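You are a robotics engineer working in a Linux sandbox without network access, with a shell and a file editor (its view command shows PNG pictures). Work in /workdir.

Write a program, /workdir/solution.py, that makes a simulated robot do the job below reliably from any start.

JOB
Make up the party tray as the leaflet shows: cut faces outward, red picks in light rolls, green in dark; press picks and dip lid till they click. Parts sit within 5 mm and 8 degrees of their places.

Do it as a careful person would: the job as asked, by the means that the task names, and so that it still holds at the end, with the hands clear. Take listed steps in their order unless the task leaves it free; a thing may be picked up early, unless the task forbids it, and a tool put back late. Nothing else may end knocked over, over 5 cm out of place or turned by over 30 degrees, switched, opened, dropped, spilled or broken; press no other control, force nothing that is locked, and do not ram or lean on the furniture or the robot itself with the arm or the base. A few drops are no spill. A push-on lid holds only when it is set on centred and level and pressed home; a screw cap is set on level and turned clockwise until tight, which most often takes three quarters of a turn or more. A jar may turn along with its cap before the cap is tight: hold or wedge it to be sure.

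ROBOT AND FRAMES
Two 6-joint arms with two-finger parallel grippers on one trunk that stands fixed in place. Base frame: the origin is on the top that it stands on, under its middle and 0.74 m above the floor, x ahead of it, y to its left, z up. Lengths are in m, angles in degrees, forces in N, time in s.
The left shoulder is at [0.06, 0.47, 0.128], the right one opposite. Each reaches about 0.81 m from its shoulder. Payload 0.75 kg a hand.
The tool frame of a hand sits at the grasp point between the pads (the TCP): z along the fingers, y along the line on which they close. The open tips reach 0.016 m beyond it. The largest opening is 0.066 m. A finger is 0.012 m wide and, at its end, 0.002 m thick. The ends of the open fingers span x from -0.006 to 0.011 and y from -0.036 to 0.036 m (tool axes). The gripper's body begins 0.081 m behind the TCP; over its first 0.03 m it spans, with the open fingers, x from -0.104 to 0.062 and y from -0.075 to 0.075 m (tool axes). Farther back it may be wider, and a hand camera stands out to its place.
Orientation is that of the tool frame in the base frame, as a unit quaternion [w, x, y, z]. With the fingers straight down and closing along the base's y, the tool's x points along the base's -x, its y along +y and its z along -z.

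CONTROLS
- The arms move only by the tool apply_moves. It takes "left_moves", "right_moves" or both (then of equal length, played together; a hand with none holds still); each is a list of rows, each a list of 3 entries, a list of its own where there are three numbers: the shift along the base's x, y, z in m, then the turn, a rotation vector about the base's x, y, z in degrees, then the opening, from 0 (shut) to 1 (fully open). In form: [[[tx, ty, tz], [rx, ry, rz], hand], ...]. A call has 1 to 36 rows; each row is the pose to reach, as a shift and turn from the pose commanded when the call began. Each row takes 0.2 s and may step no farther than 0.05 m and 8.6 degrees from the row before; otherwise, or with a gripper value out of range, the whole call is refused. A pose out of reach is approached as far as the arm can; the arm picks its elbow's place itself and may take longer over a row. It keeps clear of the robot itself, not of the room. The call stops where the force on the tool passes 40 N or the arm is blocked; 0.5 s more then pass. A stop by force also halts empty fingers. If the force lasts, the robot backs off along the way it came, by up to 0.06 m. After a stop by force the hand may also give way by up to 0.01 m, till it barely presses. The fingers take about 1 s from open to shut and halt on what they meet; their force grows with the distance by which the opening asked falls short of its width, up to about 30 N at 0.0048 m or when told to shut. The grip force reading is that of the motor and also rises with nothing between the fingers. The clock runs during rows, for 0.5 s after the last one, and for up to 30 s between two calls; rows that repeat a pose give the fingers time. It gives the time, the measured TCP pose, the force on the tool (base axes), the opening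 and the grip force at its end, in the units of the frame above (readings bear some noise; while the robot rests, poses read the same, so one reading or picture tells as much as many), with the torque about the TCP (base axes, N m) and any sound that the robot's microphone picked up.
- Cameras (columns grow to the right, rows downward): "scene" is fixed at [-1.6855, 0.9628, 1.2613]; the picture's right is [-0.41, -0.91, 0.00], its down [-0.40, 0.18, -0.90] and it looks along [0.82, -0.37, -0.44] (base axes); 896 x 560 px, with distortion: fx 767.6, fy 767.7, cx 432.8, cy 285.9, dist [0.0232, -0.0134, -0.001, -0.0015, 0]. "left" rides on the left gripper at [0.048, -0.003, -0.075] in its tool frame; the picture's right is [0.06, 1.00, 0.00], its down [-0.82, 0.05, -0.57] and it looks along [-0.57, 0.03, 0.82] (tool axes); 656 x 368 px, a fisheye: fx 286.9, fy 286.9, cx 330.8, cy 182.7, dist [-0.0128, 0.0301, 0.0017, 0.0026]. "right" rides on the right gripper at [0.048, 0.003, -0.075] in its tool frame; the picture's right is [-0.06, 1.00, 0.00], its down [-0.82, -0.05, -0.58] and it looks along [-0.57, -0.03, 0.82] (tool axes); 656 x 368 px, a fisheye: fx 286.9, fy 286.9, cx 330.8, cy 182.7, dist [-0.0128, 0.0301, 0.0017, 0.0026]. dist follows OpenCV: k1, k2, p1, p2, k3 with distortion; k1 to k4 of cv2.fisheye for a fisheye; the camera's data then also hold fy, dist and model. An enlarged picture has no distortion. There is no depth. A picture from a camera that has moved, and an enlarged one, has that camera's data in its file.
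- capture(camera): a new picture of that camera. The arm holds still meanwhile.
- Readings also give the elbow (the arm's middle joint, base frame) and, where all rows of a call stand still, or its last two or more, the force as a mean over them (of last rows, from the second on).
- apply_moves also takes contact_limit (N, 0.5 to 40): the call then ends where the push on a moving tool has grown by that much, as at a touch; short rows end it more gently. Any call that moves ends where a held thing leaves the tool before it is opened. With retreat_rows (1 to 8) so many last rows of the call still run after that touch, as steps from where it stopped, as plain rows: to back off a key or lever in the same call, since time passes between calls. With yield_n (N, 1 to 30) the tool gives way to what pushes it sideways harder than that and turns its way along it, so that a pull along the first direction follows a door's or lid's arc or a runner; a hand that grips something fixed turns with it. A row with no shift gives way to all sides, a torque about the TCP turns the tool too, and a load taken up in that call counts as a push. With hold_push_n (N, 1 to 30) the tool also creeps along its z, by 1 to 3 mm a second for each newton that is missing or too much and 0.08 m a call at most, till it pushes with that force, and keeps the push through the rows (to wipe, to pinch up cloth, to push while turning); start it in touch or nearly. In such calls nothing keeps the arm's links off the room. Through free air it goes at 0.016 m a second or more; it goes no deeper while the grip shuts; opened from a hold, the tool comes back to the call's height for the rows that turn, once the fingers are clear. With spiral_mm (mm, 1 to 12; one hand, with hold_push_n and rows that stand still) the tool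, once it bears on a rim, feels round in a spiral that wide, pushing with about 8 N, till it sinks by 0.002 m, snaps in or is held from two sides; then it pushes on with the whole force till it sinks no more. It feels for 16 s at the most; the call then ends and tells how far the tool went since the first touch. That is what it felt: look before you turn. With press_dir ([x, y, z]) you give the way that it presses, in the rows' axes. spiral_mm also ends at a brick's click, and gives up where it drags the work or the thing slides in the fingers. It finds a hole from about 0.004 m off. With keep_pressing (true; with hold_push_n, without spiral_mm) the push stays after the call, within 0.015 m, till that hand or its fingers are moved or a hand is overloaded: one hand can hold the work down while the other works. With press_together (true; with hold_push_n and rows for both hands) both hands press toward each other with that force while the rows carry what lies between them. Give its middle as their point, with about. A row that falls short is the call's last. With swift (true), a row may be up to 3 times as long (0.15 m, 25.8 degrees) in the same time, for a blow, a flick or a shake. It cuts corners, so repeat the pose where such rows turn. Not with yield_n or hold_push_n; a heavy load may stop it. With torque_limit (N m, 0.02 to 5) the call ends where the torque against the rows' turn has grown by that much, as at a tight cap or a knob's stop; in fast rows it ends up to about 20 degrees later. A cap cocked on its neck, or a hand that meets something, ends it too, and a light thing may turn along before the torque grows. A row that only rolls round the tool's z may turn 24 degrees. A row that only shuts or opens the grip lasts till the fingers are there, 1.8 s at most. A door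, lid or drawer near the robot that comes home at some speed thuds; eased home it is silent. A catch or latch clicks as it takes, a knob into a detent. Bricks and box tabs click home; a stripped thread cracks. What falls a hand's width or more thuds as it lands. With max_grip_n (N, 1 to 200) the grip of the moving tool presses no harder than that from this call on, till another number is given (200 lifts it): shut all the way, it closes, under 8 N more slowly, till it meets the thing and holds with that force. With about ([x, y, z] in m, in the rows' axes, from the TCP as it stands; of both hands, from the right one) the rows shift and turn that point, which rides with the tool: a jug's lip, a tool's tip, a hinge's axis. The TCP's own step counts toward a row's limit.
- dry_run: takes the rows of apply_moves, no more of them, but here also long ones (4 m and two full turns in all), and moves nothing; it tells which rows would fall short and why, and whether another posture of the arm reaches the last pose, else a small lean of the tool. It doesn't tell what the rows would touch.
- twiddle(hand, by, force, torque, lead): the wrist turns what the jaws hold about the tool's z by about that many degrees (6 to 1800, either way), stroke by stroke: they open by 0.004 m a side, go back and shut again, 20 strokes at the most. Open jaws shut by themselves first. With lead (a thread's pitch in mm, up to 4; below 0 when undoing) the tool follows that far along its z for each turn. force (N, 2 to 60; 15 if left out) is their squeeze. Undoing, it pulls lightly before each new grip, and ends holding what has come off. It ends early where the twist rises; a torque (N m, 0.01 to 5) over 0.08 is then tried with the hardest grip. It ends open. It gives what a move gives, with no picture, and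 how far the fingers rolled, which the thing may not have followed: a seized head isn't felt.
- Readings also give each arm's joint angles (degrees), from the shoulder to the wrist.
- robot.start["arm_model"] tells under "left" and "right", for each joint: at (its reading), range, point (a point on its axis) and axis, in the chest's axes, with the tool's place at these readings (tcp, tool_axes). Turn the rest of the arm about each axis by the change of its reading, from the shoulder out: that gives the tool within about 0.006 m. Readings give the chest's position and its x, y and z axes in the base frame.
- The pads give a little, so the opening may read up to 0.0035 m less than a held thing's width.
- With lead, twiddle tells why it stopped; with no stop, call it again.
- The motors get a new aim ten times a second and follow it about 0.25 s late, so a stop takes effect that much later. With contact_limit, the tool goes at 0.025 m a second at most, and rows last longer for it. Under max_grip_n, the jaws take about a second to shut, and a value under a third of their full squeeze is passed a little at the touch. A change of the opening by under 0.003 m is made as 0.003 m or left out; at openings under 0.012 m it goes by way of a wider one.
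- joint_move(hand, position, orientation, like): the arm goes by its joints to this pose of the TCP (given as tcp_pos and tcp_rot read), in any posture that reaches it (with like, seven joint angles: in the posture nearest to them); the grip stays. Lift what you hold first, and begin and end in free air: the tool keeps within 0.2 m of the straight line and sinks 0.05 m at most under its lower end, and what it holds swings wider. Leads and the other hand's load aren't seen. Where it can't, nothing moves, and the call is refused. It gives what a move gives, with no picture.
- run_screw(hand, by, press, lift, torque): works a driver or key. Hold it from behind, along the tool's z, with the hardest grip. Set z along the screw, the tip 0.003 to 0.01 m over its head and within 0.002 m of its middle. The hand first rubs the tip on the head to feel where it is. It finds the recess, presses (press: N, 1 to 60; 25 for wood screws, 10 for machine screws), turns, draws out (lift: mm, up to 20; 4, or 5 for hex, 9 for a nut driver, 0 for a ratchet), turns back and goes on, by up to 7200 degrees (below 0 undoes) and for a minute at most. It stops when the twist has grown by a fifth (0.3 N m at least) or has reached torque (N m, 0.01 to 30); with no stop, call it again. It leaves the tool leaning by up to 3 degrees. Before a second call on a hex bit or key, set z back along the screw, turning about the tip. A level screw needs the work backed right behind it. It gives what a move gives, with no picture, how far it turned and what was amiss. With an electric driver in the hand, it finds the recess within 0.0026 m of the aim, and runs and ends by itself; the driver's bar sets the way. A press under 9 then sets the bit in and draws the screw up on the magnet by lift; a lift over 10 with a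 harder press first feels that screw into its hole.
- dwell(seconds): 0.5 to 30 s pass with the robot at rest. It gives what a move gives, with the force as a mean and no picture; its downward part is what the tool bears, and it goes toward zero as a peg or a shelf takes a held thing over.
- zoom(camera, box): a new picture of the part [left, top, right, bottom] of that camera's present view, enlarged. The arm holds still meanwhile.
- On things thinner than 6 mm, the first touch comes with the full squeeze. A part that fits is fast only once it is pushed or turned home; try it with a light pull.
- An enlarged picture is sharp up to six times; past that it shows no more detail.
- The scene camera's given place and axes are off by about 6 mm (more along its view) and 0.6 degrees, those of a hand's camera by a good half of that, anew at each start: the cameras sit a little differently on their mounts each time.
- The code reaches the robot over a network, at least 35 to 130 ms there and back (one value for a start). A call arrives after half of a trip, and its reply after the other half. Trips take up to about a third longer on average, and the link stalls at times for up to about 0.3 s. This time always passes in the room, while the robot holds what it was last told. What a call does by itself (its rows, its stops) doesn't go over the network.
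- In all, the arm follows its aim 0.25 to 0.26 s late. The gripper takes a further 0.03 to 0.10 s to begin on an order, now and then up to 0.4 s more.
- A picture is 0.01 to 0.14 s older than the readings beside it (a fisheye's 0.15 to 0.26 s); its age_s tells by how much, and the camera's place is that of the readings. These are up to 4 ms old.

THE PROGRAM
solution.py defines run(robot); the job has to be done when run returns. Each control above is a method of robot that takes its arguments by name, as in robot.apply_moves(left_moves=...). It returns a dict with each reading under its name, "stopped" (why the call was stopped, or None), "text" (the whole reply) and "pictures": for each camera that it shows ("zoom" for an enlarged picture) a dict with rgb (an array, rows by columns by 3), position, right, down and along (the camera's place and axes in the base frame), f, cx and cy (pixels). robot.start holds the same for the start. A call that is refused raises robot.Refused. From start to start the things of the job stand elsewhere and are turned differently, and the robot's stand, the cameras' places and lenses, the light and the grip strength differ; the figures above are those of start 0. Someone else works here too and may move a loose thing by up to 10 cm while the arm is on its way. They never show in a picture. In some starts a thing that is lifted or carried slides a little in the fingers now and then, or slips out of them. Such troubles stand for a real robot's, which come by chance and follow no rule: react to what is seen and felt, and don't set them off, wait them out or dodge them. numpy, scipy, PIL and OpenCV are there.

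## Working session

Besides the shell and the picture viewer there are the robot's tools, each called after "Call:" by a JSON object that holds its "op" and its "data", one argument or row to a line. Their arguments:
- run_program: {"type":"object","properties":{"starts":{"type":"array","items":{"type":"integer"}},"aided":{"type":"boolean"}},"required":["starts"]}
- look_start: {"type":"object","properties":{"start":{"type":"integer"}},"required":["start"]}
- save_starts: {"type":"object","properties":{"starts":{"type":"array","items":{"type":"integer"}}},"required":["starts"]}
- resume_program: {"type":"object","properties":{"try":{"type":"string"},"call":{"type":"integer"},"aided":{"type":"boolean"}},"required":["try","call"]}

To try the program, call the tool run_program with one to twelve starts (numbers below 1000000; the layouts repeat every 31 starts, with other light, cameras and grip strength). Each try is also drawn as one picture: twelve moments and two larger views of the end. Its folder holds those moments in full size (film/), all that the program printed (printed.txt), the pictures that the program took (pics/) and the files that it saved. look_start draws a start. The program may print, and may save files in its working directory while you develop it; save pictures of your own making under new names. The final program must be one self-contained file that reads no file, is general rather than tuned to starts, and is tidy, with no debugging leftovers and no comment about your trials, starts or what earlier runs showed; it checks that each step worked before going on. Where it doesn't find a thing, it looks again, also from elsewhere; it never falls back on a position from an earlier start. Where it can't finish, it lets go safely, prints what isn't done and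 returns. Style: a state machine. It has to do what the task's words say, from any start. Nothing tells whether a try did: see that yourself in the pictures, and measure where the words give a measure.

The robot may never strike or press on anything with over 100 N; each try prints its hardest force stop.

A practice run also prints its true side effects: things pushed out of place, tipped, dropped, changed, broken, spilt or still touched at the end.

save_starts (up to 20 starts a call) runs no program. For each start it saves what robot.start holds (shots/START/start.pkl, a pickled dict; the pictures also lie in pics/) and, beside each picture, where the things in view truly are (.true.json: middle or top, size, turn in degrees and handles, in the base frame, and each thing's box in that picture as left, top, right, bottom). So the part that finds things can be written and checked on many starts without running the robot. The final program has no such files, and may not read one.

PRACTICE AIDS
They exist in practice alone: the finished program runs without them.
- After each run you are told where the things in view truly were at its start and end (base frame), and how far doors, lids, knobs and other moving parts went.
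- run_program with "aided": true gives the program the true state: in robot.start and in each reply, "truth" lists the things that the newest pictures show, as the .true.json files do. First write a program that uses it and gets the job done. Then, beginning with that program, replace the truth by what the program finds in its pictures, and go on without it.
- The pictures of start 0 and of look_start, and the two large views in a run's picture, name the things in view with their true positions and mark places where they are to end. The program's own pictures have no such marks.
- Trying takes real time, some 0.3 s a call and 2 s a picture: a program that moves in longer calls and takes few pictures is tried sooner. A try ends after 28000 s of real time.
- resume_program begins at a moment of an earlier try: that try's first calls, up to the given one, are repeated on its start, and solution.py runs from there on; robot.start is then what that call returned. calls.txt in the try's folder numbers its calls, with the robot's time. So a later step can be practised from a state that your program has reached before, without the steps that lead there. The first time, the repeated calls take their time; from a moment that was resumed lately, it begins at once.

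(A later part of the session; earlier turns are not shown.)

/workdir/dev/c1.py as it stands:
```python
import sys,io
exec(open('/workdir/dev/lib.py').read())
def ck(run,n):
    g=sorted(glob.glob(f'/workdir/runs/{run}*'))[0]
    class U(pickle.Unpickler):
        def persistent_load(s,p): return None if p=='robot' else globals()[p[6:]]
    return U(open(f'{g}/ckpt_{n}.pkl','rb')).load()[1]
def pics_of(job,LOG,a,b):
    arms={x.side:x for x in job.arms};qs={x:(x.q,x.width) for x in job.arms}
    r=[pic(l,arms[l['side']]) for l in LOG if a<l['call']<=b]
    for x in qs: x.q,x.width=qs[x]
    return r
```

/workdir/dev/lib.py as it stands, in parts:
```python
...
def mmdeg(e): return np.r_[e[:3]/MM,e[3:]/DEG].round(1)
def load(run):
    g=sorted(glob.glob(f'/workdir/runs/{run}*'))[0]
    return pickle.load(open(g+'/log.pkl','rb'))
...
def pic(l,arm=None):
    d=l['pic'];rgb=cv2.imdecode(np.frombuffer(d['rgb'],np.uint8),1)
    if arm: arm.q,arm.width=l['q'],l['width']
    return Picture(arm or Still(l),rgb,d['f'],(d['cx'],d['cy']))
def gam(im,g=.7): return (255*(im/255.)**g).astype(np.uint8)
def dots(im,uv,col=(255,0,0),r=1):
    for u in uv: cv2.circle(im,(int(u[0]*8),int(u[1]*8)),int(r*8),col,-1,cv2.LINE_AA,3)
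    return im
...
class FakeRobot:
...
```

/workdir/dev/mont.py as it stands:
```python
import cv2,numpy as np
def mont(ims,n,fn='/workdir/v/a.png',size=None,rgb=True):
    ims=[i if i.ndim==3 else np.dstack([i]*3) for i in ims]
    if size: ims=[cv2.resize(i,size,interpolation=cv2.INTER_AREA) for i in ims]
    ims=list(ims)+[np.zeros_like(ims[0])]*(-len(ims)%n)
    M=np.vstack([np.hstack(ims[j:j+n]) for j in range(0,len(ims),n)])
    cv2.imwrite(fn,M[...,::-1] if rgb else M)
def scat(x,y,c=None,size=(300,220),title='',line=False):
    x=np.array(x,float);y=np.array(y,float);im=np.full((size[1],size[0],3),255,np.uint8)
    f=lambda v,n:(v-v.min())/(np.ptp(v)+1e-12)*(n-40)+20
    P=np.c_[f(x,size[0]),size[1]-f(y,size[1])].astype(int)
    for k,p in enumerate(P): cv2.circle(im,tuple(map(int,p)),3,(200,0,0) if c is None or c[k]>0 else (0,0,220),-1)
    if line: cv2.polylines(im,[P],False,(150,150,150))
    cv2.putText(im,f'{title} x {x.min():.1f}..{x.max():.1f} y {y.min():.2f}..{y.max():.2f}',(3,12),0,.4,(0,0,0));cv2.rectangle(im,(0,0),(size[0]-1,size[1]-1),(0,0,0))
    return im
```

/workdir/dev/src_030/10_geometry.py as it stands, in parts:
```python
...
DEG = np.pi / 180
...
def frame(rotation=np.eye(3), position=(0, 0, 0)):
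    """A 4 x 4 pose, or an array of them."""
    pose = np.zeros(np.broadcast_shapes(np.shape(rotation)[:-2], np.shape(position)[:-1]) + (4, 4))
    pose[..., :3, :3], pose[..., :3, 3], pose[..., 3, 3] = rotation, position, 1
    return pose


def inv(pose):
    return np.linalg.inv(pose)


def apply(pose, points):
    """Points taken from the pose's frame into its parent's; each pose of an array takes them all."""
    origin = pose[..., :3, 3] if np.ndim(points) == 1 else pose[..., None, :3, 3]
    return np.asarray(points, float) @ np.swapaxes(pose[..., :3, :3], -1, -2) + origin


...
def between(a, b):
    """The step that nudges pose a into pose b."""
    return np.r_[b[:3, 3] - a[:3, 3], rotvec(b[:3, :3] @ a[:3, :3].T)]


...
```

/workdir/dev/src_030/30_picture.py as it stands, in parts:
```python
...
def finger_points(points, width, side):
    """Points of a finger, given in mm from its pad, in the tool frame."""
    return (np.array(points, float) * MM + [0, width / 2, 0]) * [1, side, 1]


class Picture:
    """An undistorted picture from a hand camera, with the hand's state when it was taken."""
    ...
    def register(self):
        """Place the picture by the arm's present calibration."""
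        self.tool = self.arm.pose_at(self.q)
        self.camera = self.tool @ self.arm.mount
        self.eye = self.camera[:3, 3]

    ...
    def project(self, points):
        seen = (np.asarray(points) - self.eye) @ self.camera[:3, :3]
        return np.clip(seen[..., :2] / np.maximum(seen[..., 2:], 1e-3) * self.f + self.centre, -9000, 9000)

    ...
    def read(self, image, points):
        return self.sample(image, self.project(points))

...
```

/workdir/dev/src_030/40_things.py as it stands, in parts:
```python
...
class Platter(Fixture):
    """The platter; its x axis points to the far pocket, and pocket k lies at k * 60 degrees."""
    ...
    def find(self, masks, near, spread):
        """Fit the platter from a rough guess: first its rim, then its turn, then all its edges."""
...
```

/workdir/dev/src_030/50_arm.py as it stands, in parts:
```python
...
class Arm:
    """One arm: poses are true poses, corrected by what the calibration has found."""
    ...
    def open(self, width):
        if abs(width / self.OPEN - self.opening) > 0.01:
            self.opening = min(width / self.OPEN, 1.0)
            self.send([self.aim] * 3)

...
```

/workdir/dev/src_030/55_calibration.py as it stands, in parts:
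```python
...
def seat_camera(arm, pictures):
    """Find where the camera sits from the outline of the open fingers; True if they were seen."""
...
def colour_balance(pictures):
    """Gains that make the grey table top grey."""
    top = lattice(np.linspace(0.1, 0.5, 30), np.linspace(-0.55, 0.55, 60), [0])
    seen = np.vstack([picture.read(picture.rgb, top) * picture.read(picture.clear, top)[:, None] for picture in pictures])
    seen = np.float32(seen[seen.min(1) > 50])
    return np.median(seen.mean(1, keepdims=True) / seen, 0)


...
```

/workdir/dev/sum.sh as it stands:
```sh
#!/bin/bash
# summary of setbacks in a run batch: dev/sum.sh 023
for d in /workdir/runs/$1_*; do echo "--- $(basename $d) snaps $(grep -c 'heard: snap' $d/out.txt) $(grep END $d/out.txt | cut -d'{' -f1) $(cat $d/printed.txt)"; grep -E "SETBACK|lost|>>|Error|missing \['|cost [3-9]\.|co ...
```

Call:
{"op": "run_program", "data": {
  "starts": [46,48,49,51,52]
}}

```text
start 46: the program ran to its end; ended at 911 s after 463 calls; force stops 0; side effects: none; picture: runs/031_start46/film.png
truly, at the start (base frame, m): party platter middle [0.353, -0.013, 0.008], turned -88.0 degrees; ham hoagie portion middle [0.192, 0.417, 0.038], turned -101.0 degrees; turkey hoagie portion middle [0.163, 0.204, 0.032], turned 157.0 degrees; ham hoagie portion middle [0.495, 0.219, 0.038], turned 9.0 degrees; turkey hoagie portion middle [0.366, 0.502, 0.033], turned 15.0 degrees; ham hoagie portion middle [0.159, 0.333, 0.034], turned -102.0 degrees; turkey hoagie portion middle [0.524, 0.432, 0.032], turned 1.0 degrees; honey mustard dip middle [0.252, -0.425, 0.03], turned 4.0 degrees; bead pick middle [0.491, -0.218, 0.046], turned -90.0 degrees; bead pick middle [0.491, -0.26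, 0.046], turned -90.0 degrees; bead pick middle [0.49, -0.386, 0.046], turned -90.0 degrees; bead pick middle [0.489, -0.428, 0.046], turned -90.0 degrees; dip lid middle [0.457, -0.529, 0.005], turned -7.0 degrees; cutting board middle [0.375, -0.321, 0.016], turned -90.0 degrees; cutting board middle [0.345, 0.333, 0.005], turned -85.0 degrees; leaflet middle [0.651, -0.014, 0.133], turned -90.0 degrees
truly, at the end (base frame, m): party platter middle [0.353, -0.013, 0.008], turned -88.0 degrees; ham hoagie portion middle [0.402, -0.087, 0.032], turned -148.0 degrees; turkey hoagie portion middle [0.307, 0.062, 0.032], turned 32.0 degrees; ham hoagie portion middle [0.265, -0.017, 0.032], turned -88.0 degrees; turkey hoagie portion middle [0.443, -0.011, 0.032], turned -88.0 degrees; ham hoagie portion middle [0.396, 0.065, 0.032], turned -28.0 degrees; turkey hoagie portion middle [0.312, -0.092, 0.032], turned -29.0 degrees; honey mustard dip middle [0.353, -0.013, 0.024], turned -13.0 degrees; bead pick middle [0.402, -0.087, 0.066], turned 2.0 degrees; bead pick middle [0.307, 0.062, 0.066], turned -109.0 degrees; bead pick middle [0.396, 0.065, 0.066], turned -80.0 degrees; bead pick middle [0.443, -0.011, 0.066], turned -39.0 degrees; bead pick middle [0.265, -0.017, 0.066], turned -104.0 degrees; bead pick middle [0.312, -0.092, 0.066], turned -9.0 degrees; dip lid middle [0.353, -0.013, 0.042], turned 4.0 degrees; cutting board middle [0.345, 0.333, 0.005], turned -85.0 degrees

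start 48: the program ran to its end; ended at 810 s after 424 calls; force stops 0; side effects: none; picture: runs/031_start48/film.png
truly, at the start (base frame, m): party platter middle [0.39, -0.01, 0.008], turned -90.0 degrees; ham hoagie portion middle [0.166, 0.232, 0.028], turned 48.0 degrees; turkey hoagie portion middle [0.421, 0.437, 0.038], turned -126.0 degrees; ham hoagie portion middle [0.507, 0.33, 0.038], turned -22.0 degrees; turkey hoagie portion middle [0.234, 0.434, 0.038], turned 82.0 degrees; ham hoagie portion middle [0.315, 0.348, 0.038], turned -24.0 degrees; turkey hoagie portion middle [0.549, 0.425, 0.033], turned 156.0 degrees; honey mustard dip middle [0.244, -0.354, 0.03], turned 121.0 degrees; bead pick middle [0.478, -0.22, 0.046], turned -90.0 degrees; bead pick middle [0.478, -0.262, 0.046], turned -90.0 degrees; bead pick middle [0.477, -0.346, 0.046], turned -90.0 degrees; bead pick middle [0.478, -0.304, 0.046], turned -90.0 degrees; dip lid middle [0.41, -0.529, 0.005], turned 29.0 degrees; cutting board middle [0.364, 0.31, 0.005], turned -88.0 degrees; leaflet middle [0.65, -0.024, 0.133], turned -90.0 degrees; cutting board middle [0.362, -0.323, 0.016], turned -90.0 degrees
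truly, at the end (base frame, m): party platter middle [0.39, -0.01, 0.008], turned -90.0 degrees; ham hoagie portion middle [0.303, -0.01, 0.032], turned 90.0 degrees; turkey hoagie portion middle [0.348, 0.067, 0.032], turned -150.0 degrees; ham hoagie portion middle [0.435, -0.087, 0.032], turned -150.0 degrees; turkey hoagie portion middle [0.479, -0.011, 0.032], turned 90.0 degrees; ham hoagie portion middle [0.435, 0.066, 0.032], turned -30.0 degrees; turkey hoagie portion middle [0.347, -0.085, 0.032], turned 150.0 degrees; honey mustard dip middle [0.389, -0.01, 0.024], turned 40.0 degrees; bead pick middle [0.435, -0.087, 0.066], turned 51.0 degrees; bead pick middle [0.348, 0.067, 0.066], turned -30.0 degrees; bead pick middle [0.303, -0.01, 0.066], turned -113.0 degrees; bead pick middle [0.347, -0.085, 0.066], turned 119.0 degrees; bead pick middle [0.435, 0.066, 0.066], turned -135.0 degrees; bead pick middle [0.479, -0.011, 0.066], turned -41.0 degrees; dip lid middle [0.389, -0.01, 0.042], turned -43.0 degrees; cutting board middle [0.362, -0.323, 0.016], turned -90.0 degrees

start 49: the program ran to its end; ended at 1065 s after 514 calls; force stops 0; side effects: none; picture: runs/031_start49/film.png
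truly, at the start (base frame, m): party platter middle [0.381, -0.068, 0.008], turned -93.0 degrees; ham hoagie portion middle [0.157, 0.284, 0.034], turned 118.0 degrees; turkey hoagie portion middle [0.406, 0.435, 0.033], turned -36.0 degrees; ham hoagie portion middle [0.461, 0.191, 0.038], turned -149.0 degrees; turkey hoagie portion middle [0.271, 0.219, 0.038], turned -37.0 degrees; ham hoagie portion middle [0.15, 0.188, 0.028], turned 151.0 degrees; turkey hoagie portion middle [0.536, 0.371, 0.028], turned 50.0 degrees; honey mustard dip middle [0.383, -0.329, 0.03], turned 26.0 degrees; bead pick middle [0.47, -0.28, 0.046], turned -90.0 degrees; bead pick middle [0.471, -0.322, 0.046], turned -90.0 degrees; bead pick middle [0.471, -0.406, 0.046], turned -90.0 degrees; bead pick middle [0.471, -0.364, 0.046], turned -90.0 degrees; bead pick middle [0.471, -0.448, 0.046], turned -90.0 degrees; bead pick middle [0.471, -0.49, 0.046], turned -90.0 degrees; dip lid middle [0.237, -0.488, 0.015], turned 0.0 degrees; cutting board middle [0.346, 0.263, 0.005], turned -86.0 degrees
truly, at the end (base frame, m): party platter middle [0.381, -0.068, 0.008], turned -93.0 degrees; ham hoagie portion middle [0.422, -0.145, 0.032], turned 27.0 degrees; turkey hoagie portion middle [0.333, -0.141, 0.032], turned 147.0 degrees; ham hoagie portion middle [0.432, 0.006, 0.032], turned 147.0 degrees; turkey hoagie portion middle [0.344, 0.013, 0.032], turned 27.0 degrees; ham hoagie portion middle [0.294, -0.062, 0.032], turned -94.0 degrees; turkey hoagie portion middle [0.469, -0.071, 0.032], turned -93.0 degrees; honey mustard dip middle [0.382, -0.067, 0.024], turned -67.0 degrees; bead pick middle [0.294, -0.062, 0.066], turned 129.0 degrees; bead pick middle [0.333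, -0.141, 0.066], turned 138.0 degrees; bead pick middle [0.422, -0.145, 0.066], turned -72.0 degrees; bead pick middle [0.344, 0.013, 0.066], turned 89.0 degrees; bead pick middle [0.432, 0.006, 0.066], turned 49.0 degrees; bead pick middle [0.469, -0.071, 0.066], turned 19.0 degrees; dip lid middle [0.382, -0.067, 0.042], turned 127.0 degrees; cutting board middle [0.356, -0.384, 0.016], turned -90.0 degrees

start 51: the program ran to its end; ended at 1384 s after 634 calls; force stops 0; side effects: none; picture: runs/031_start51/film.png
truly, at the start (base frame, m): party platter middle [0.374, -0.074, 0.008], turned -83.0 degrees; ham hoagie portion middle [0.525, 0.305, 0.033], turned -2.0 degrees; turkey hoagie portion middle [0.388, 0.355, 0.038], turned 99.0 degrees; ham hoagie portion middle [0.239, 0.38, 0.038], turned -25.0 degrees; turkey hoagie portion middle [0.202, 0.24, 0.038], turned 117.0 degrees; ham hoagie portion middle [0.313, 0.21, 0.038], turned 78.0 degrees; turkey hoagie portion middle [0.409, 0.178, 0.038], turned -176.0 degrees; honey mustard dip middle [0.401, -0.434, 0.03], turned 110.0 degrees; bead pick middle [0.465, -0.297, 0.046], turned -88.0 degrees; bead pick middle [0.467, -0.339, 0.046], turned -88.0 degrees; bead pick middle [0.471, -0.423, 0.046], turned -88.0 degrees; bead pick middle [0.469, -0.381, 0.046], turned -88.0 degrees; bead pick middle [0.472, -0.465, 0.046], turned -88.0 degrees; bead pick middle [0.474, -0.507, 0.046], turned -88.0 degrees; dip lid middle [0.264, -0.458, 0.015], turned 94.0 degrees; cutting board middle [0.354, -0.406, 0.016], turned -88.0 degrees
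truly, at the end (base frame, m): party platter middle [0.374, -0.074, 0.008], turned -83.0 degrees; ham hoagie portion middle [0.429, -0.141, 0.032], turned -143.0 degrees; turkey hoagie portion middle [0.321, -0.005, 0.032], turned -143.0 degrees; ham hoagie portion middle [0.406, 0.006, 0.032], turned 157.0 degrees; turkey hoagie portion middle [0.342, -0.155, 0.032], turned -24.0 degrees; ham hoagie portion middle [0.286, -0.087, 0.032], turned -83.0 degrees; turkey hoagie portion middle [0.461, -0.064, 0.032], turned 97.0 degrees; honey mustard dip middle [0.375, -0.074, 0.024], turned -73.0 degrees; bead pick middle [0.429, -0.141, 0.066], turned 50.0 degrees; bead pick middle [0.321, -0.005, 0.066], turned -178.0 degrees; bead pick middle [0.286, -0.087, 0.066], turned 70.0 degrees; bead pick middle [0.461, -0.064, 0.066], turned -30.0 degrees; bead pick middle [0.406, 0.006, 0.066], turned 52.0 degrees; bead pick middle [0.342, -0.155, 0.066], turned 158.0 degrees; dip lid middle [0.375, -0.074, 0.042], turned -108.0 degrees; cutting board middle [0.354, -0.406, 0.016], turned -88.0 degrees

start 52: the program ran to its end; ended at 951 s after 464 calls; force stops 0; side effects: none; picture: runs/031_start52/film.png
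truly, at the start (base frame, m): party platter middle [0.376, 0.006, 0.008], turned -89.0 degrees; ham hoagie portion middle [0.35, 0.492, 0.033], turned -65.0 degrees; turkey hoagie portion middle [0.401, 0.352, 0.038], turned -114.0 degrees; ham hoagie portion middle [0.21, 0.458, 0.038], turned -10.0 degrees; turkey hoagie portion middle [0.209, 0.304, 0.038], turned 0.0 degrees; ham hoagie portion middle [0.577, 0.244, 0.028], turned -88.0 degrees; turkey hoagie portion middle [0.496, 0.406, 0.038], turned 178.0 degrees; honey mustard dip middle [0.452, -0.521, 0.02], turned -153.0 degrees; bead pick middle [0.474, -0.256, 0.046], turned -96.0 degrees; bead pick middle [0.47, -0.298, 0.046], turned -96.0 degrees; bead pick middle [0.461, -0.381, 0.046], turned -96.0 degrees; bead pick middle [0.465, -0.339, 0.046], turned -96.0 degrees; bead pick middle [0.457, -0.423, 0.046], turned -96.0 degrees; bead pick middle [0.453, -0.465, 0.046], turned -96.0 degrees; dip lid middle [0.412, -0.283, 0.015], turned 57.0 degrees; cutting board middle [0.354, 0.324, 0.005], turned -95.0 degrees
truly, at the end (base frame, m): party platter middle [0.376, 0.006, 0.008], turned -89.0 degrees; ham hoagie portion middle [0.423, -0.069, 0.032], turned 32.0 degrees; turkey hoagie portion middle [0.466, 0.008, 0.032], turned -89.0 degrees; ham hoagie portion middle [0.419, 0.083, 0.032], turned -29.0 degrees; turkey hoagie portion middle [0.332, 0.081, 0.032], turned -148.0 degrees; ham hoagie portion middle [0.288, 0.003, 0.032], turned 91.0 degrees; turkey hoagie portion middle [0.334, -0.07, 0.032], turned -29.0 degrees; honey mustard dip middle [0.376, 0.008, 0.024], turned 27.0 degrees; bead pick middle [0.419, 0.083, 0.066], turned -113.0 degrees; bead pick middle [0.466,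 0.008, 0.066], turned -26.0 degrees; bead pick middle [0.288, 0.003, 0.066], turned -167.0 degrees; bead pick middle [0.332, 0.081, 0.066], turned -45.0 degrees; bead pick middle [0.423, -0.069, 0.066], turned -24.0 degrees; bead pick middle [0.334, -0.07, 0.066], turned 93.0 degrees; dip lid middle [0.376, 0.008, 0.042], turned -153.0 degrees; cutting board middle [0.349, -0.349, 0.016], turned -96.0 degrees
```

```bash
cd /workdir && bash dev/sum.sh 031 | cut -c1-230; for s in 46 48 49 51 52; do echo $s $(grep -c snap runs/031_start$s/texts.txt) $(cat runs/031_start$s/printed.txt | tail -2); done
```

```text
--- 031_start46 snaps 7 END 463 911.2 1191 579 MB  
      >> dry left hand would fall short: row 25 (row 25: the arm would meet the robot's body; short by 0.048 m and 0.0 degr
===== #146 light roll left at [0.204, 0.416, 0.038] tilt 2 grip 0 lean -15 cost 3.0 place [0.15, 0.0, 0.0]
      >> dry left hand would fall short: row 25 (row 25: the arm would meet the robot's body; short by 0.048 m and 0.0 degr
===== #147 light roll left at [0.204, 0.416, 0.038] tilt 2 grip 0 lean 0 cost 3.2 place [0.15, 0.0, 0.0]
      >> dry left hand would fall short: row 25 (row 25: the arm would meet the robot's body; short by 0.047 m and 0.0 degr
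===== #148 light roll left at [0.204, 0.416, 0.038] tilt 2 grip 0 lean 0 cost 3.2 place [0.15, 0.0, 0.0]
      >> dry left hand would fall short: row 25 (row 25: the arm would meet the robot's body; short by 0.047 m and 0.0 degr
===== #149 light roll left at [0.204, 0.416, 0.038] tilt 2 grip 0 lean 20 cost 3.2 place [0.15, 0.0, 0.0]
      >> dry left hand would fall short: row 25 (row 25: the arm would meet the robot's body; short by 0.049 m and 0.0 degr
===== #150 light roll left at [0.204, 0.416, 0.038] tilt 2 grip 0 lean 10 cost 3.3 place [0.15, 0.0, 0.0]
      >> dry left hand would fall short: row 25 (row 25: the arm would meet the robot's body; short by 0.047 m and 0.0 degr
===== #151 light roll left at [0.204, 0.416, 0.038] tilt 2 grip 0 lean -10 cost 3.3 place [0.15, 0.0, 0.0]
      >> dry left hand would fall short: row 25 (row 25: the arm would meet the robot's body; short by 0.047 m and 0.0 degr
===== #152 light roll left at [0.204, 0.416, 0.038] tilt 2 grip 0 lean -25 cost 3.5 place [0.15, 0.0, 0.0]
      >> dry left hand would fall short: row 25 (row 25: the arm would meet the robot's body; short by 0.048 m and 0.0 degr
===== #153 light roll left at [0.204, 0.416, 0.038] tilt 2 grip 0 lean 30 cost 3.7 place [0.15, 0.0, 0.0]
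      >> dry left hand would fall short: row 25 (row 25: the arm would meet the robot's body; short by 0.046 m and 0.0 degr
===== #154 light roll left at [0.204, 0.416, 0.038] tilt 2 grip 0 lean 20 cost 3.7 place [0.15, 0.0, 0.0]
      >> dry left hand would fall short: row 25 (row 25: the arm would meet the robot's body; short by 0.048 m and 0.0 degr
===== #155 light roll left at [0.204, 0.416, 0.038] tilt 2 grip 0 lean -20 cost 3.7 place [0.15, 0.0, 0.0]
      >> dry left hand would fall short: row 25 (row 25: the arm would meet the robot's body; short by 0.048 m and 0.0 degr
===== #156 light roll left at [0.204, 0.416, 0.038] tilt 2 grip 2 lean 0 cost 4.0 place [0.15, 0.0, 0.0]
--- 031_start48 snaps 7 END 424 809.6 1058 578 MB  
--- 031_start49 snaps 7 END 514 1064.8 1362 579 MB  
--- 031_start51 snaps 7 END 634 1384.3 1608 640 MB  
!!!!! SETBACK #36 the platter is not seen well enough to calibrate the arms
!!!!! SETBACK #71 the platter is not seen well enough to calibrate the arms
!!!!! SETBACK #105 the platter is not seen well enough to calibrate the arms
!!!!! SETBACK #386 the dark roll is not seen where it should be
--- 031_start52 snaps 7 END 464 950.5 1250 579 MB  
46 7
48 7
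49 7
51 7
52 7
```

View /workdir/runs/031_start51/film.png

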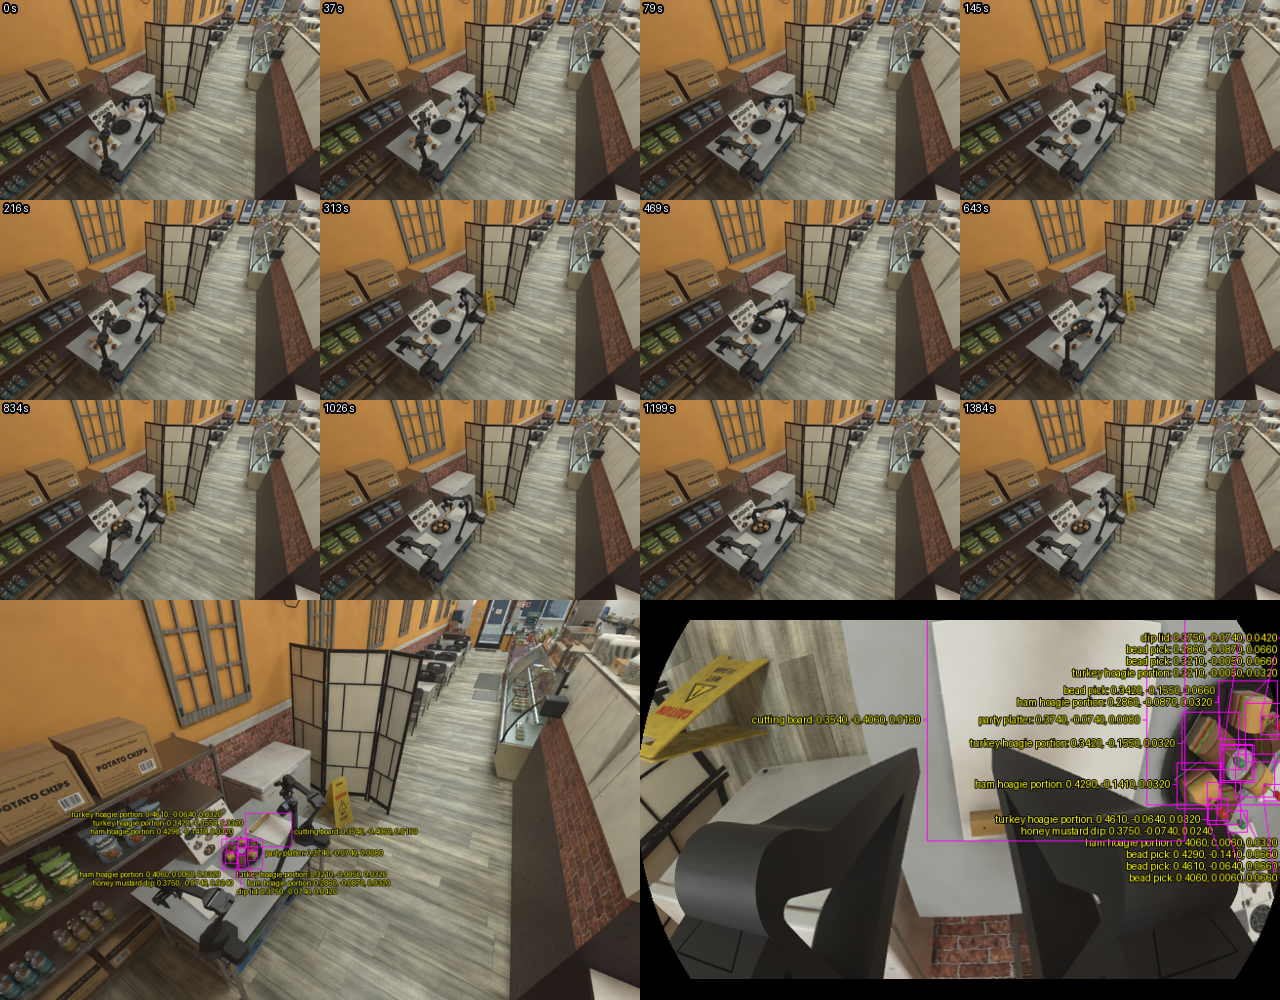

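```bash
cd /workdir && cat src/55_calibration.py dev/lib.py; head -30 runs/031_start51/out.txt | cut -c1-200
```

```text
# ------------------------------------------------------------- calibration

def seat_camera(arm, pictures):
    """Find where the camera sits from the outline of the open fingers; True if they were seen."""
    picture = Picture(arm, np.max([picture.rgb for picture in pictures], 0), pictures[0].f, pictures[0].centre)
    everywhere = np.ones(picture.rgb.shape[:2], np.uint8)
    outline = ((-15.4, 3.85, -25), (-1.5, 0, 16.5), (9.2, 0, 16.5), (9.2, -0.45, 16.5), (16.1, 12.25, -15))

    def match(pose, picture, reach):
        rows = []
        for side in (-1, 1):
            corners = apply(pose, finger_points(outline, picture.width, side))
            for k, outward in ((0, [-0.3, -side, 0]), (1, [0, -side, 0.5]), (3, [1, 0, 1])):
                along = corners[k + 1] - corners[k]
                points = corners[k] + along * np.linspace(0.12, 0.88, 12)[:, None]
                pixels, normals = picture.normals(points, unit(along), pose[:3, :3] @ outward)
                rows.append(picture.edges(picture.grey, points, pixels, normals, reach, 1, 0.1, everywhere))
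        return np.vstack(rows)

    fit = Fit(match, picture.tool, [picture], (40, 25, 12, 6, 3, 2), [0.01] * 3 + [1e-5] * 3, 0.5)
    if fit.share > 0.55:
        arm.mount = inv(fit.pose) @ picture.camera
    return fit.share > 0.55


def colour_balance(pictures):
    """Gains that make the grey table top grey."""
    top = lattice(np.linspace(0.1, 0.5, 30), np.linspace(-0.55, 0.55, 60), [0])
    seen = np.vstack([picture.read(picture.rgb, top) * picture.read(picture.clear, top)[:, None] for picture in pictures])
    seen = np.float32(seen[seen.min(1) > 50])
    return np.median(seen.mean(1, keepdims=True) / seen, 0)


def fit_joints(sightings, mounts):
    """Fit joint offsets and camera mounts so that all sightings show one platter, flat on the table.

    A sighting is a picture and the platter's pose in its camera's frame. Each arm's mount is given
    with how far it may be off. Gives the platter's pose and how far each sighting lies from it.
    """
    def unpack(x):
        for (arm, (mount, _)), part in zip(mounts.items(), x[3:].reshape(-1, 12)):
            arm.offset = part[:6].copy()
            arm.mount = frame(rot(part[9:]), Arm.TIP + part[6:9]) @ shifted(mount, -Arm.TIP)
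        return frame(rz(x[2]), [x[0], x[1], 0])

    def misses(x):
        pose = unpack(x)
        return np.array([between(pose, picture.arm.pose_at(picture.q) @ picture.arm.mount @ seen) for picture, seen in sightings])

    noise = np.array([np.repeat([0.5 * MM, 0.15 * DEG], 3) * max(1, norm(seen[:3, 3]) / 0.3) ** 2 for _, seen in sightings])
    joints = np.array([1.5, 0.6, 0.8, 3, 3, 4]) * DEG
    spread = np.concatenate([[1, 1, 1]] + [np.r_[joints, np.repeat([doubt, 0.008], 3)] for _, doubt in mounts.values()])
    x = np.r_[0.37, np.zeros(len(spread) - 1)]
    for loss in ("linear", "cauchy"):
        x = least_squares(lambda x: np.r_[(misses(x) / noise).ravel(), x / spread] / 2, x, loss=loss, x_scale=np.minimum(spread, 0.05)).x
    return unpack(x), norm(misses(x)[:, :3])


def calibrate(platter, pictures):
    """Calibrate both arms from their pictures of the platter and place the pictures; gives its pose."""
    mounts = {}
    for arm in {picture.arm.side: picture.arm for picture in pictures}.values():
        own = [picture for picture in pictures if picture.arm is arm]
        doubt = 0.0004 if seat_camera(arm, own) else 0.004
        for picture in own:
            picture.register()
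        mounts[arm], arm.balance = (arm.mount, doubt), colour_balance(own)
    ahead = frame(position=[0.37, 0, 0])
    views = [picture for picture in pictures if picture.read(picture.clear, apply(ahead, platter.CREST[0])).mean() > 0.5]
    fits = [platter.find({view: view.clear}, ahead, [0.05] * 3 + [0.1, 0.1, 0.2]) for view in views]
    for _ in range(2):
        sightings = [(view, inv(view.camera) @ fit.pose) for view, fit in zip(views, fits) if fit.share > 0.4]
        if any(sum(view.arm is arm for view, _ in sightings) < 3 for arm in mounts):
            raise Trouble("the platter is not seen well enough to calibrate the arms")
        pose, misses = fit_joints(sightings, mounts)
        for picture in pictures:
            picture.register()
        fits = [platter.fit(pose, {view: view.clear}, (8, 6, 4, 3, 2, 1.5), [0.01] * 3 + [0.04] * 3, 0.4) for view in views]
    if np.median(misses) > 3 * MM:
        raise Trouble("the pictures of the platter do not agree")
    return pose


import glob,pickle,sys,os
for _f in sorted(glob.glob('/workdir/src/[0-9]*.py')): exec(compile(open(_f).read(),_f,'exec'))
sys.path.insert(0,'/workdir/dev');sys.path.insert(0,'/workdir')
from mont import mont,scat
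np.set_printoptions(suppress=True,linewidth=190,precision=3)
def mmdeg(e): return np.r_[e[:3]/MM,e[3:]/DEG].round(1)
def load(run):
    g=sorted(glob.glob(f'/workdir/runs/{run}*'))[0]
    return pickle.load(open(g+'/log.pkl','rb'))
class Still:
    def __init__(s,l): s.q,s.width,s.mount,s.balance,s.side=l['q'],l['width'],l['mount'],l.get('balance',np.ones(3,np.float32)),l['side'];s.tool=l['camera']@inv(l['mount'])
    def pose_at(s,q): return s.tool
def pic(l,arm=None):
    d=l['pic'];rgb=cv2.imdecode(np.frombuffer(d['rgb'],np.uint8),1)
    if arm: arm.q,arm.width=l['q'],l['width']
    return Picture(arm or Still(l),rgb,d['f'],(d['cx'],d['cy']))
def gam(im,g=.7): return (255*(im/255.)**g).astype(np.uint8)
def dots(im,uv,col=(255,0,0),r=1):
    for u in uv: cv2.circle(im,(int(u[0]*8),int(u[1]*8)),int(r*8),col,-1,cv2.LINE_AA,3)
    return im
def contour(im,mask,col=(0,255,0)):
    cv2.drawContours(im,cv2.findContours(mask.astype(np.uint8),cv2.RETR_LIST,cv2.CHAIN_APPROX_NONE)[0],-1,col,1);return im
show=lambda m:np.ascontiguousarray((np.clip(m,0,1)*255).astype(np.uint8).swapaxes(0,1)[::-1,::-1])
def mosaic(pics,h=.005):
    O=Overhead({p:p.clear for p in pics},None);W=[O.worth(p,h) for p in pics]
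    return sum(O.flat(p,p.colour,h)*w[...,None] for p,w in zip(pics,W))/(sum(W)[...,None]+1e-3)
from lay import things as _things
def truth(i):
    cwd=os.getcwd();os.chdir('/workdir');t=_things(i%31);os.chdir(cwd);return t
class FakeRobot:
    def __init__(s,st): s.start=st
def survey(run):
    fn=f'/workdir/dev/cache/{run}.pkl';LOG,st=load(run)
    arms={s:Arm(FakeRobot(st),s) for s in('left','right')};pics=[pic(l,arms[l['side']]) for l in LOG if l['tag']=='survey'][:16]
    pl=Platter('platter')
    if not os.path.exists(fn):
        t0=time.time();pl.pose=calibrate(pl,pics);miss=np.zeros(1)
        t=[t for t in truth(int(run.split('start')[1])) if 'platter' in t['name']][0]
        print(run,(miss*1e3).round(1),mmdeg(between(frame(rz((t['yaw']+90)*DEG),np.array(t['centre'])*[1,1,0]),pl.pose))[[0,1,5]],round(time.time()-t0))
        for a in arms.values(): print('   ',(a.offset/DEG).round(1),(a.mount[:3,3]*1e3).round(1),a.balance)
        pickle.dump((pl.pose,{s:(a.offset,a.mount,a.balance) for s,a in arms.items()}),open(fn,'wb'))
    pl.pose,c=pickle.load(open(fn,'rb'))
    for s,a in arms.items(): a.offset,a.mount,a.balance=c[s]
    for p in pics: p.register()
    return arms,pics,pl
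def crop(p,part,pose,mask=None,half=.06,size=260):
    im=gam(p.rgb).copy();c=p.project(apply(pose,part.HUB));r=half*p.scale(apply(pose,part.HUB));k=size/(2*r)
    im=cv2.warpAffine(im,np.array([[k,0,size/2-k*c[0]],[0,k,size/2-k*c[1]]]),(size,size),flags=cv2.INTER_CUBIC)
    rows=part.match(pose,p,3*p.f/380,p.clear if mask is None else mask);px=p.project(rows[:,:3]);ok=(rows[:,7]>0)&(np.abs(((px-rows[:,3:5])*rows[:,5:7]).sum(1))<1.6)
    dots(im,(px[ok]-c)*k+size/2,(0,255,255),1.2);dots(im,(px[~ok]-c)*k+size/2,(255,0,255),1.2);return im
def table(i):
    arms,pics,pl=survey(f'013_start{i}');T=Table();T.platter=pl
    L,T.rack.pose,T.board.pose,T.leaflet.pose=pickle.load(open(f'/workdir/dev/cache/T{i}.pkl','rb'))
    for p,l in zip(T.parts,L): p.local=l
    return arms,pics,T
CALIBRATE #0 t0
!!!!! SETBACK #36 the platter is not seen well enough to calibrate the arms
RECOVER #36 t88
CALIBRATE #36 t88
!!!!! SETBACK #71 the platter is not seen well enough to calibrate the arms
RECOVER #71 t177
CALIBRATE #71 t177
!!!!! SETBACK #105 the platter is not seen well enough to calibrate the arms
RECOVER #105 t262
CALIBRATE #105 t262
SURVEY #140 t348
   platter [372.6, -70.1, -0.1, -0.0, -0.0, 7.9] missing []
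===== #140 dip cup right at [0.405, -0.429, 0.03] tilt 3 grip 0 lean 0 cost 0.0 place 0
APPROACH #140 t348
   fit dip cup 0.94/94 [-0.1, -0.8, 1.0, -0.8, -1.3, -0.0] 
   trim 1 [-0.1, 0.0, 0.1, -0.1, -0.2, 0.1]
   fit dip cup 0.94/94 [0.0, -0.2, 0.2, -0.5, -0.6, -0.0] 
   fit dip cup 0.95/191 [0.1, -0.0, 0.1, -0.1, -0.1, -0.0] 
GRASP #147 t390
   trim 1 [-0.6, 0.0, -0.4, -0.0, 0.1, 0.1]
   width 0.0504
CARRY #151 t399
   fit platter 0.97/142 [0.5, -0.3, -0.0, 0.1, 0.0, 0.1] 
   fit dip cup 1.00/76 [0.1, -0.4, 0.2, -0.5, 0.2, -0.0] 
LINE_UP #155 t408
   trim 0 [0.6, 0.2, -0.5, 0.1, -0.0, 0.0]
   fit platter 0.91/98 [-0.1, 0.1, -0.1, -0.1, 0.0, -0.1] 
   fit dip cup 1.00/77 [-0.2, -0.2, -0.0, -0.4, 0.3, 0.0] 
SET_DOWN #161 t423
   land 1 [0.9, -0.0, 0.0, 0.1, -0.3, -0.2] [0.9, 2.4, 6.1] False
```

```bash
cd /workdir && cat > dev/k1.py <<'EOF'
import sys
exec(open('/workdir/dev/lib.py').read())
run=sys.argv[1];tour=int(sys.argv[2])
LOG,st=load(run)
arms={s:Arm(FakeRobot(st),s) for s in('left','right')};pics=[pic(l,arms[l['side']]) for l in LOG if l['tag']=='survey'][16*tour:16*tour+16]
pl=Platter('platter')
for arm in arms.values():
    own=[p for p in pics if p.arm is arm];print(arm.side,seat_camera(arm,own),(arm.mount[:3,3]*1e3).round(1))
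    for p in own:p.register()
    arm.balance=colour_balance(own)
ahead=frame(position=[.37,0,0]);ims=[]
for p in pics:
    vis=p.read(p.clear,apply(ahead,pl.CREST[0])).mean()
    if vis>.5:
        fit=pl.find({p:p.clear},ahead,[0.05]*3+[0.1,0.1,0.2]);print(p.arm.side,round(vis,2),round(fit.share,2),fit.count,mmdeg(between(np.eye(4),fit.pose)))
        im=gam(p.rgb).copy();dots(im,p.project(apply(fit.pose,pl.RIM[0])),(0,255,255),1.5);dots(im,p.project(apply(fit.pose,pl.WALLS[0])),(255,0,255),1.2);ims.append(cv2.resize(im,(400,400),interpolation=cv2.INTER_AREA))
    else: print(p.arm.side,round(vis,2))
mont(ims,4)
EOF
python3 dev/k1.py 031_start51 0; cat dev/mont.py | head -20; python3 - <<'EOF'
import pickle,numpy as np,sys
exec(open('/workdir/dev/c1.py').read())
j=ck('031_start51',140)
for a in j.arms: print(a.side,(a.offset/DEG).round(1),(a.mount[:3,3]*1e3).round(1))
EOF
```

```text
left True [ 43.5  -2.1 -63.9]
right False [ 47.5   3.5 -74.1]
left 0.0
left 0.0
left 0.83 0.26 105 [383.8 -67.1  13.1   0.6   4.7  11. ]
left 0.83 0.62 264 [369.8 -94.9   2.9  -2.6   0.9   8.7]
left 0.83 0.39 128 [377.5 -82.2  14.8  -4.4   6.4  -0.8]
left 0.8 0.33 91 [369.7 -82.2  12.2  -5.4   4.8 -21.6]
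left 0.86 0.84 317 [363.8 -93.4  -4.3  -3.2   1.    7. ]
left 1.0 0.42 196 [365.5 -84.8  -2.6  -2.6   3.2   6.6]
right 0.0
right 0.0
right 0.78 0.78 280 [374.7 -64.3  10.9   1.7   0.8   7. ]
right 0.9 0.93 265 [371.9 -77.2   4.    0.1   1.6   6.9]
right 0.82 0.9 342 [369.1 -75.9   5.   -0.1   1.3   6.8]
right 0.78 0.83 329 [367.5 -78.9   2.2  -0.1   1.5   6.9]
right 0.84 0.85 337 [366.3 -82.    1.   -0.3   1.3   7.1]
right 1.0 0.82 296 [372.9 -86.   -1.6  -0.3   1.1   5.8]
import cv2,numpy as np
def mont(ims,n,fn='/workdir/v/a.png',size=None,rgb=True):
    ims=[i if i.ndim==3 else np.dstack([i]*3) for i in ims]
    if size: ims=[cv2.resize(i,size,interpolation=cv2.INTER_AREA) for i in ims]
    ims=list(ims)+[np.zeros_like(ims[0])]*(-len(ims)%n)
    M=np.vstack([np.hstack(ims[j:j+n]) for j in range(0,len(ims),n)])
    cv2.imwrite(fn,M[...,::-1] if rgb else M)
def scat(x,y,c=None,size=(300,220),title='',line=False):
    x=np.array(x,float);y=np.array(y,float);im=np.full((size[1],size[0],3),255,np.uint8)
    f=lambda v,n:(v-v.min())/(np.ptp(v)+1e-12)*(n-40)+20
    P=np.c_[f(x,size[0]),size[1]-f(y,size[1])].astype(int)
    for k,p in enumerate(P): cv2.circle(im,tuple(map(int,p)),3,(200,0,0) if c is None or c[k]>0 else (0,0,220),-1)
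    if line: cv2.polylines(im,[P],False,(150,150,150))
    cv2.putText(im,f'{title} x {x.min():.1f}..{x.max():.1f} y {y.min():.2f}..{y.max():.2f}',(3,12),0,.4,(0,0,0));cv2.rectangle(im,(0,0),(size[0]-1,size[1]-1),(0,0,0))
    return im
left [ 0.   0.3 -0.2  2.2  1.9  0.1] [ 48.2  -3.  -74.8]
right [ 1.   0.1 -0.  -1.  -1.1 -0.4] [ 47.3   5.6 -70.3]
```

View /workdir/v/a.png

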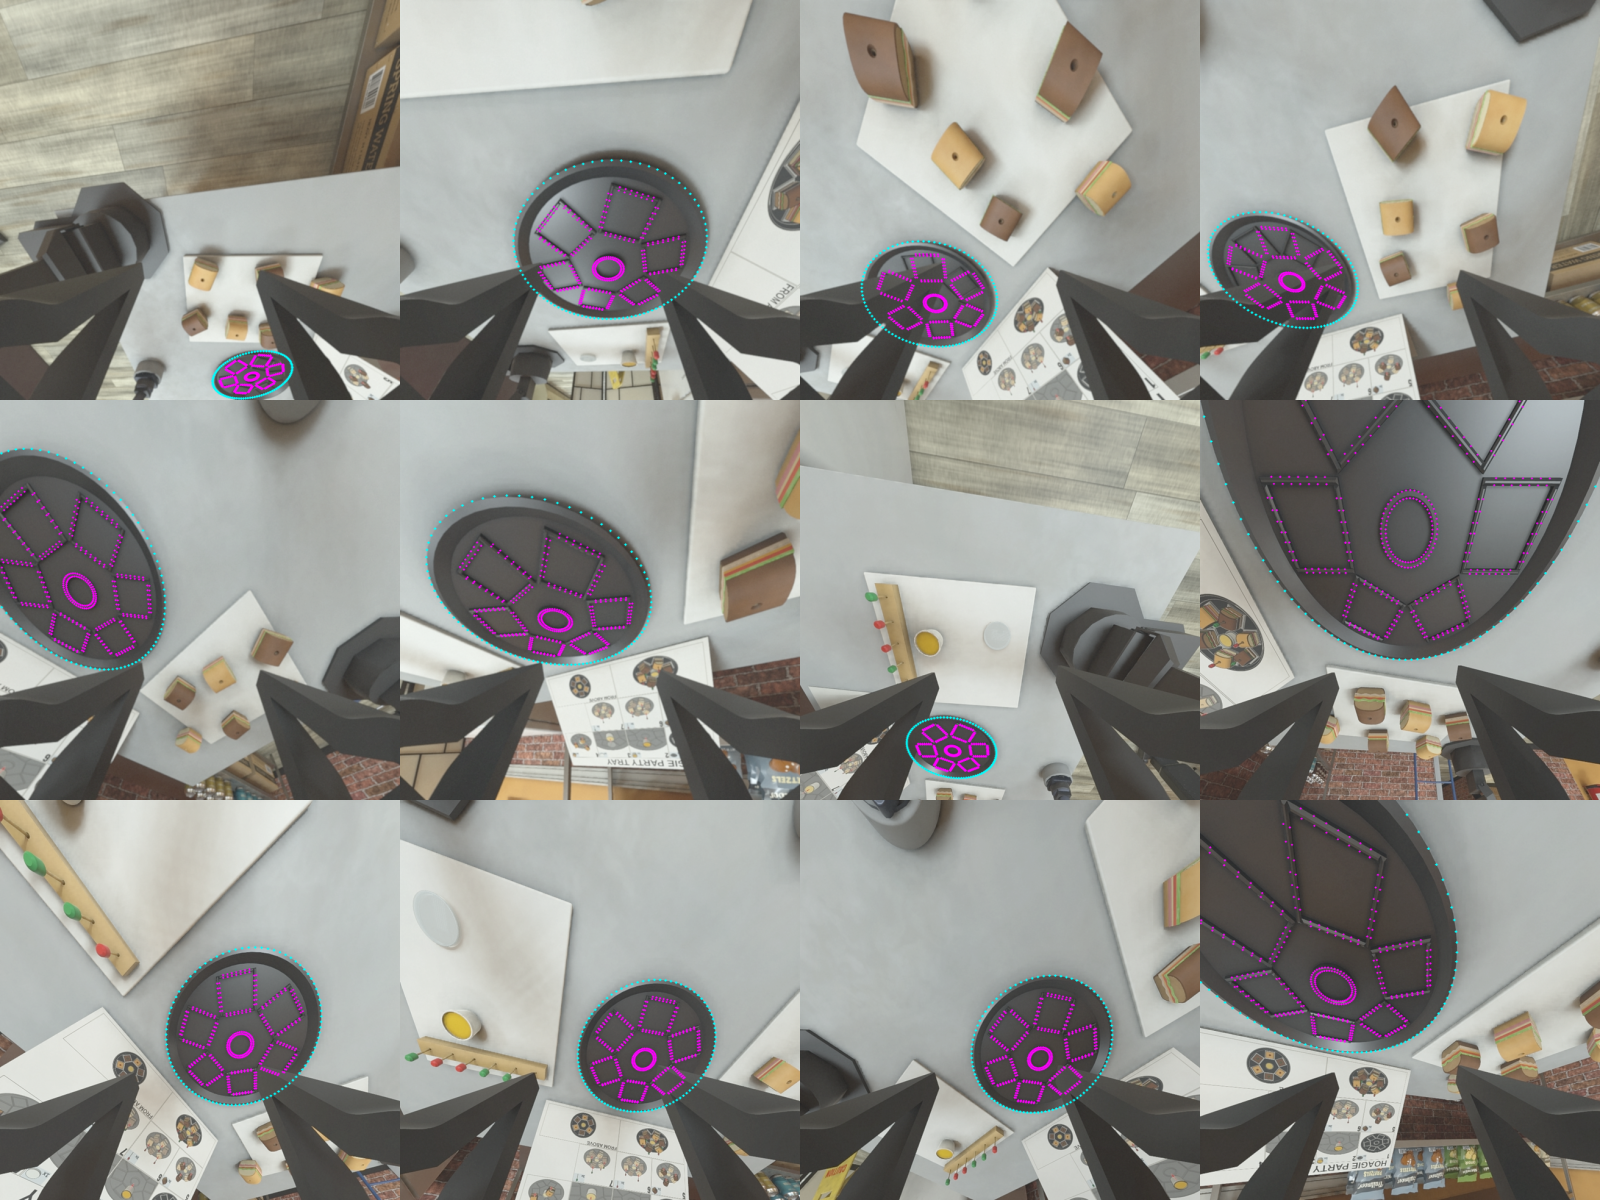

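```bash
cd /workdir && cat > dev/k2.py <<'EOF'
import sys
exec(open('/workdir/dev/lib.py').read())
outline = ((-15.4, 3.85, -25), (-1.5, 0, 16.5), (9.2, 0, 16.5), (9.2, -0.45, 16.5), (16.1, 12.25, -15))
ims=[]
_F=Fit
class Fit(_F):
    def __init__(s,*a,**k): _F.__init__(s,*a,**k);FITS.append(s)
for spec in sys.argv[1:]:
    run,tour=(spec.split(':')+['0'])[:2];tour=int(tour)
    LOG,st=load(run)
    arms={s:Arm(FakeRobot(st),s) for s in('left','right')};pics=[pic(l,arms[l['side']]) for l in LOG if l['tag']=='survey'][16*tour:16*tour+16]
    for arm in arms.values():
        FITS=[]
        own=[p for p in pics if p.arm is arm];m0=arm.mount
        p=Picture(arm,np.max([q.rgb for q in own],0),own[0].f,own[0].centre)
        ok=seat_camera(arm,own);fit=max(FITS,key=lambda f:f.share)
        print(spec,arm.side,ok,round(fit.share,2),((arm.mount-m0)[:3,3]*1e3).round(1),((inv(p.tool)@fit.pose)[:3,3]*1e3).round(1))
        im=gam(p.rgb).copy()
        for pose,col in ((p.tool,(255,255,0)),(fit.pose,(255,0,255))):
            for side in(-1,1):
                cv2.polylines(im,[np.int32(p.project(apply(pose,finger_points(outline,p.width,side)))*8)],False,col,1,cv2.LINE_AA,3)
        ims.append(im[356:656])
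mont(ims,2)
EOF
python3 dev/k2.py 031_start51:0 031_start51:3 031_start46
```

```text
031_start51:0 left True 0.67 [-2.7  0.5 11.2] [  2.7  -0.5 -11.2]
031_start51:0 right False 0.12 [0. 0. 0.] [ 3.1 -5.   0.8]
031_start51:3 left True 0.65 [-2.7  0.5 11.2] [  2.7  -0.5 -11.2]
031_start51:3 right False 0.08 [0. 0. 0.] [1.4 0.5 0.5]
031_start46 left False 0.51 [0. 0. 0.] [  6.3  -3.7 -14.7]
031_start46 right False 0.06 [0. 0. 0.] [ 1.2 -2.5  0.5]
```

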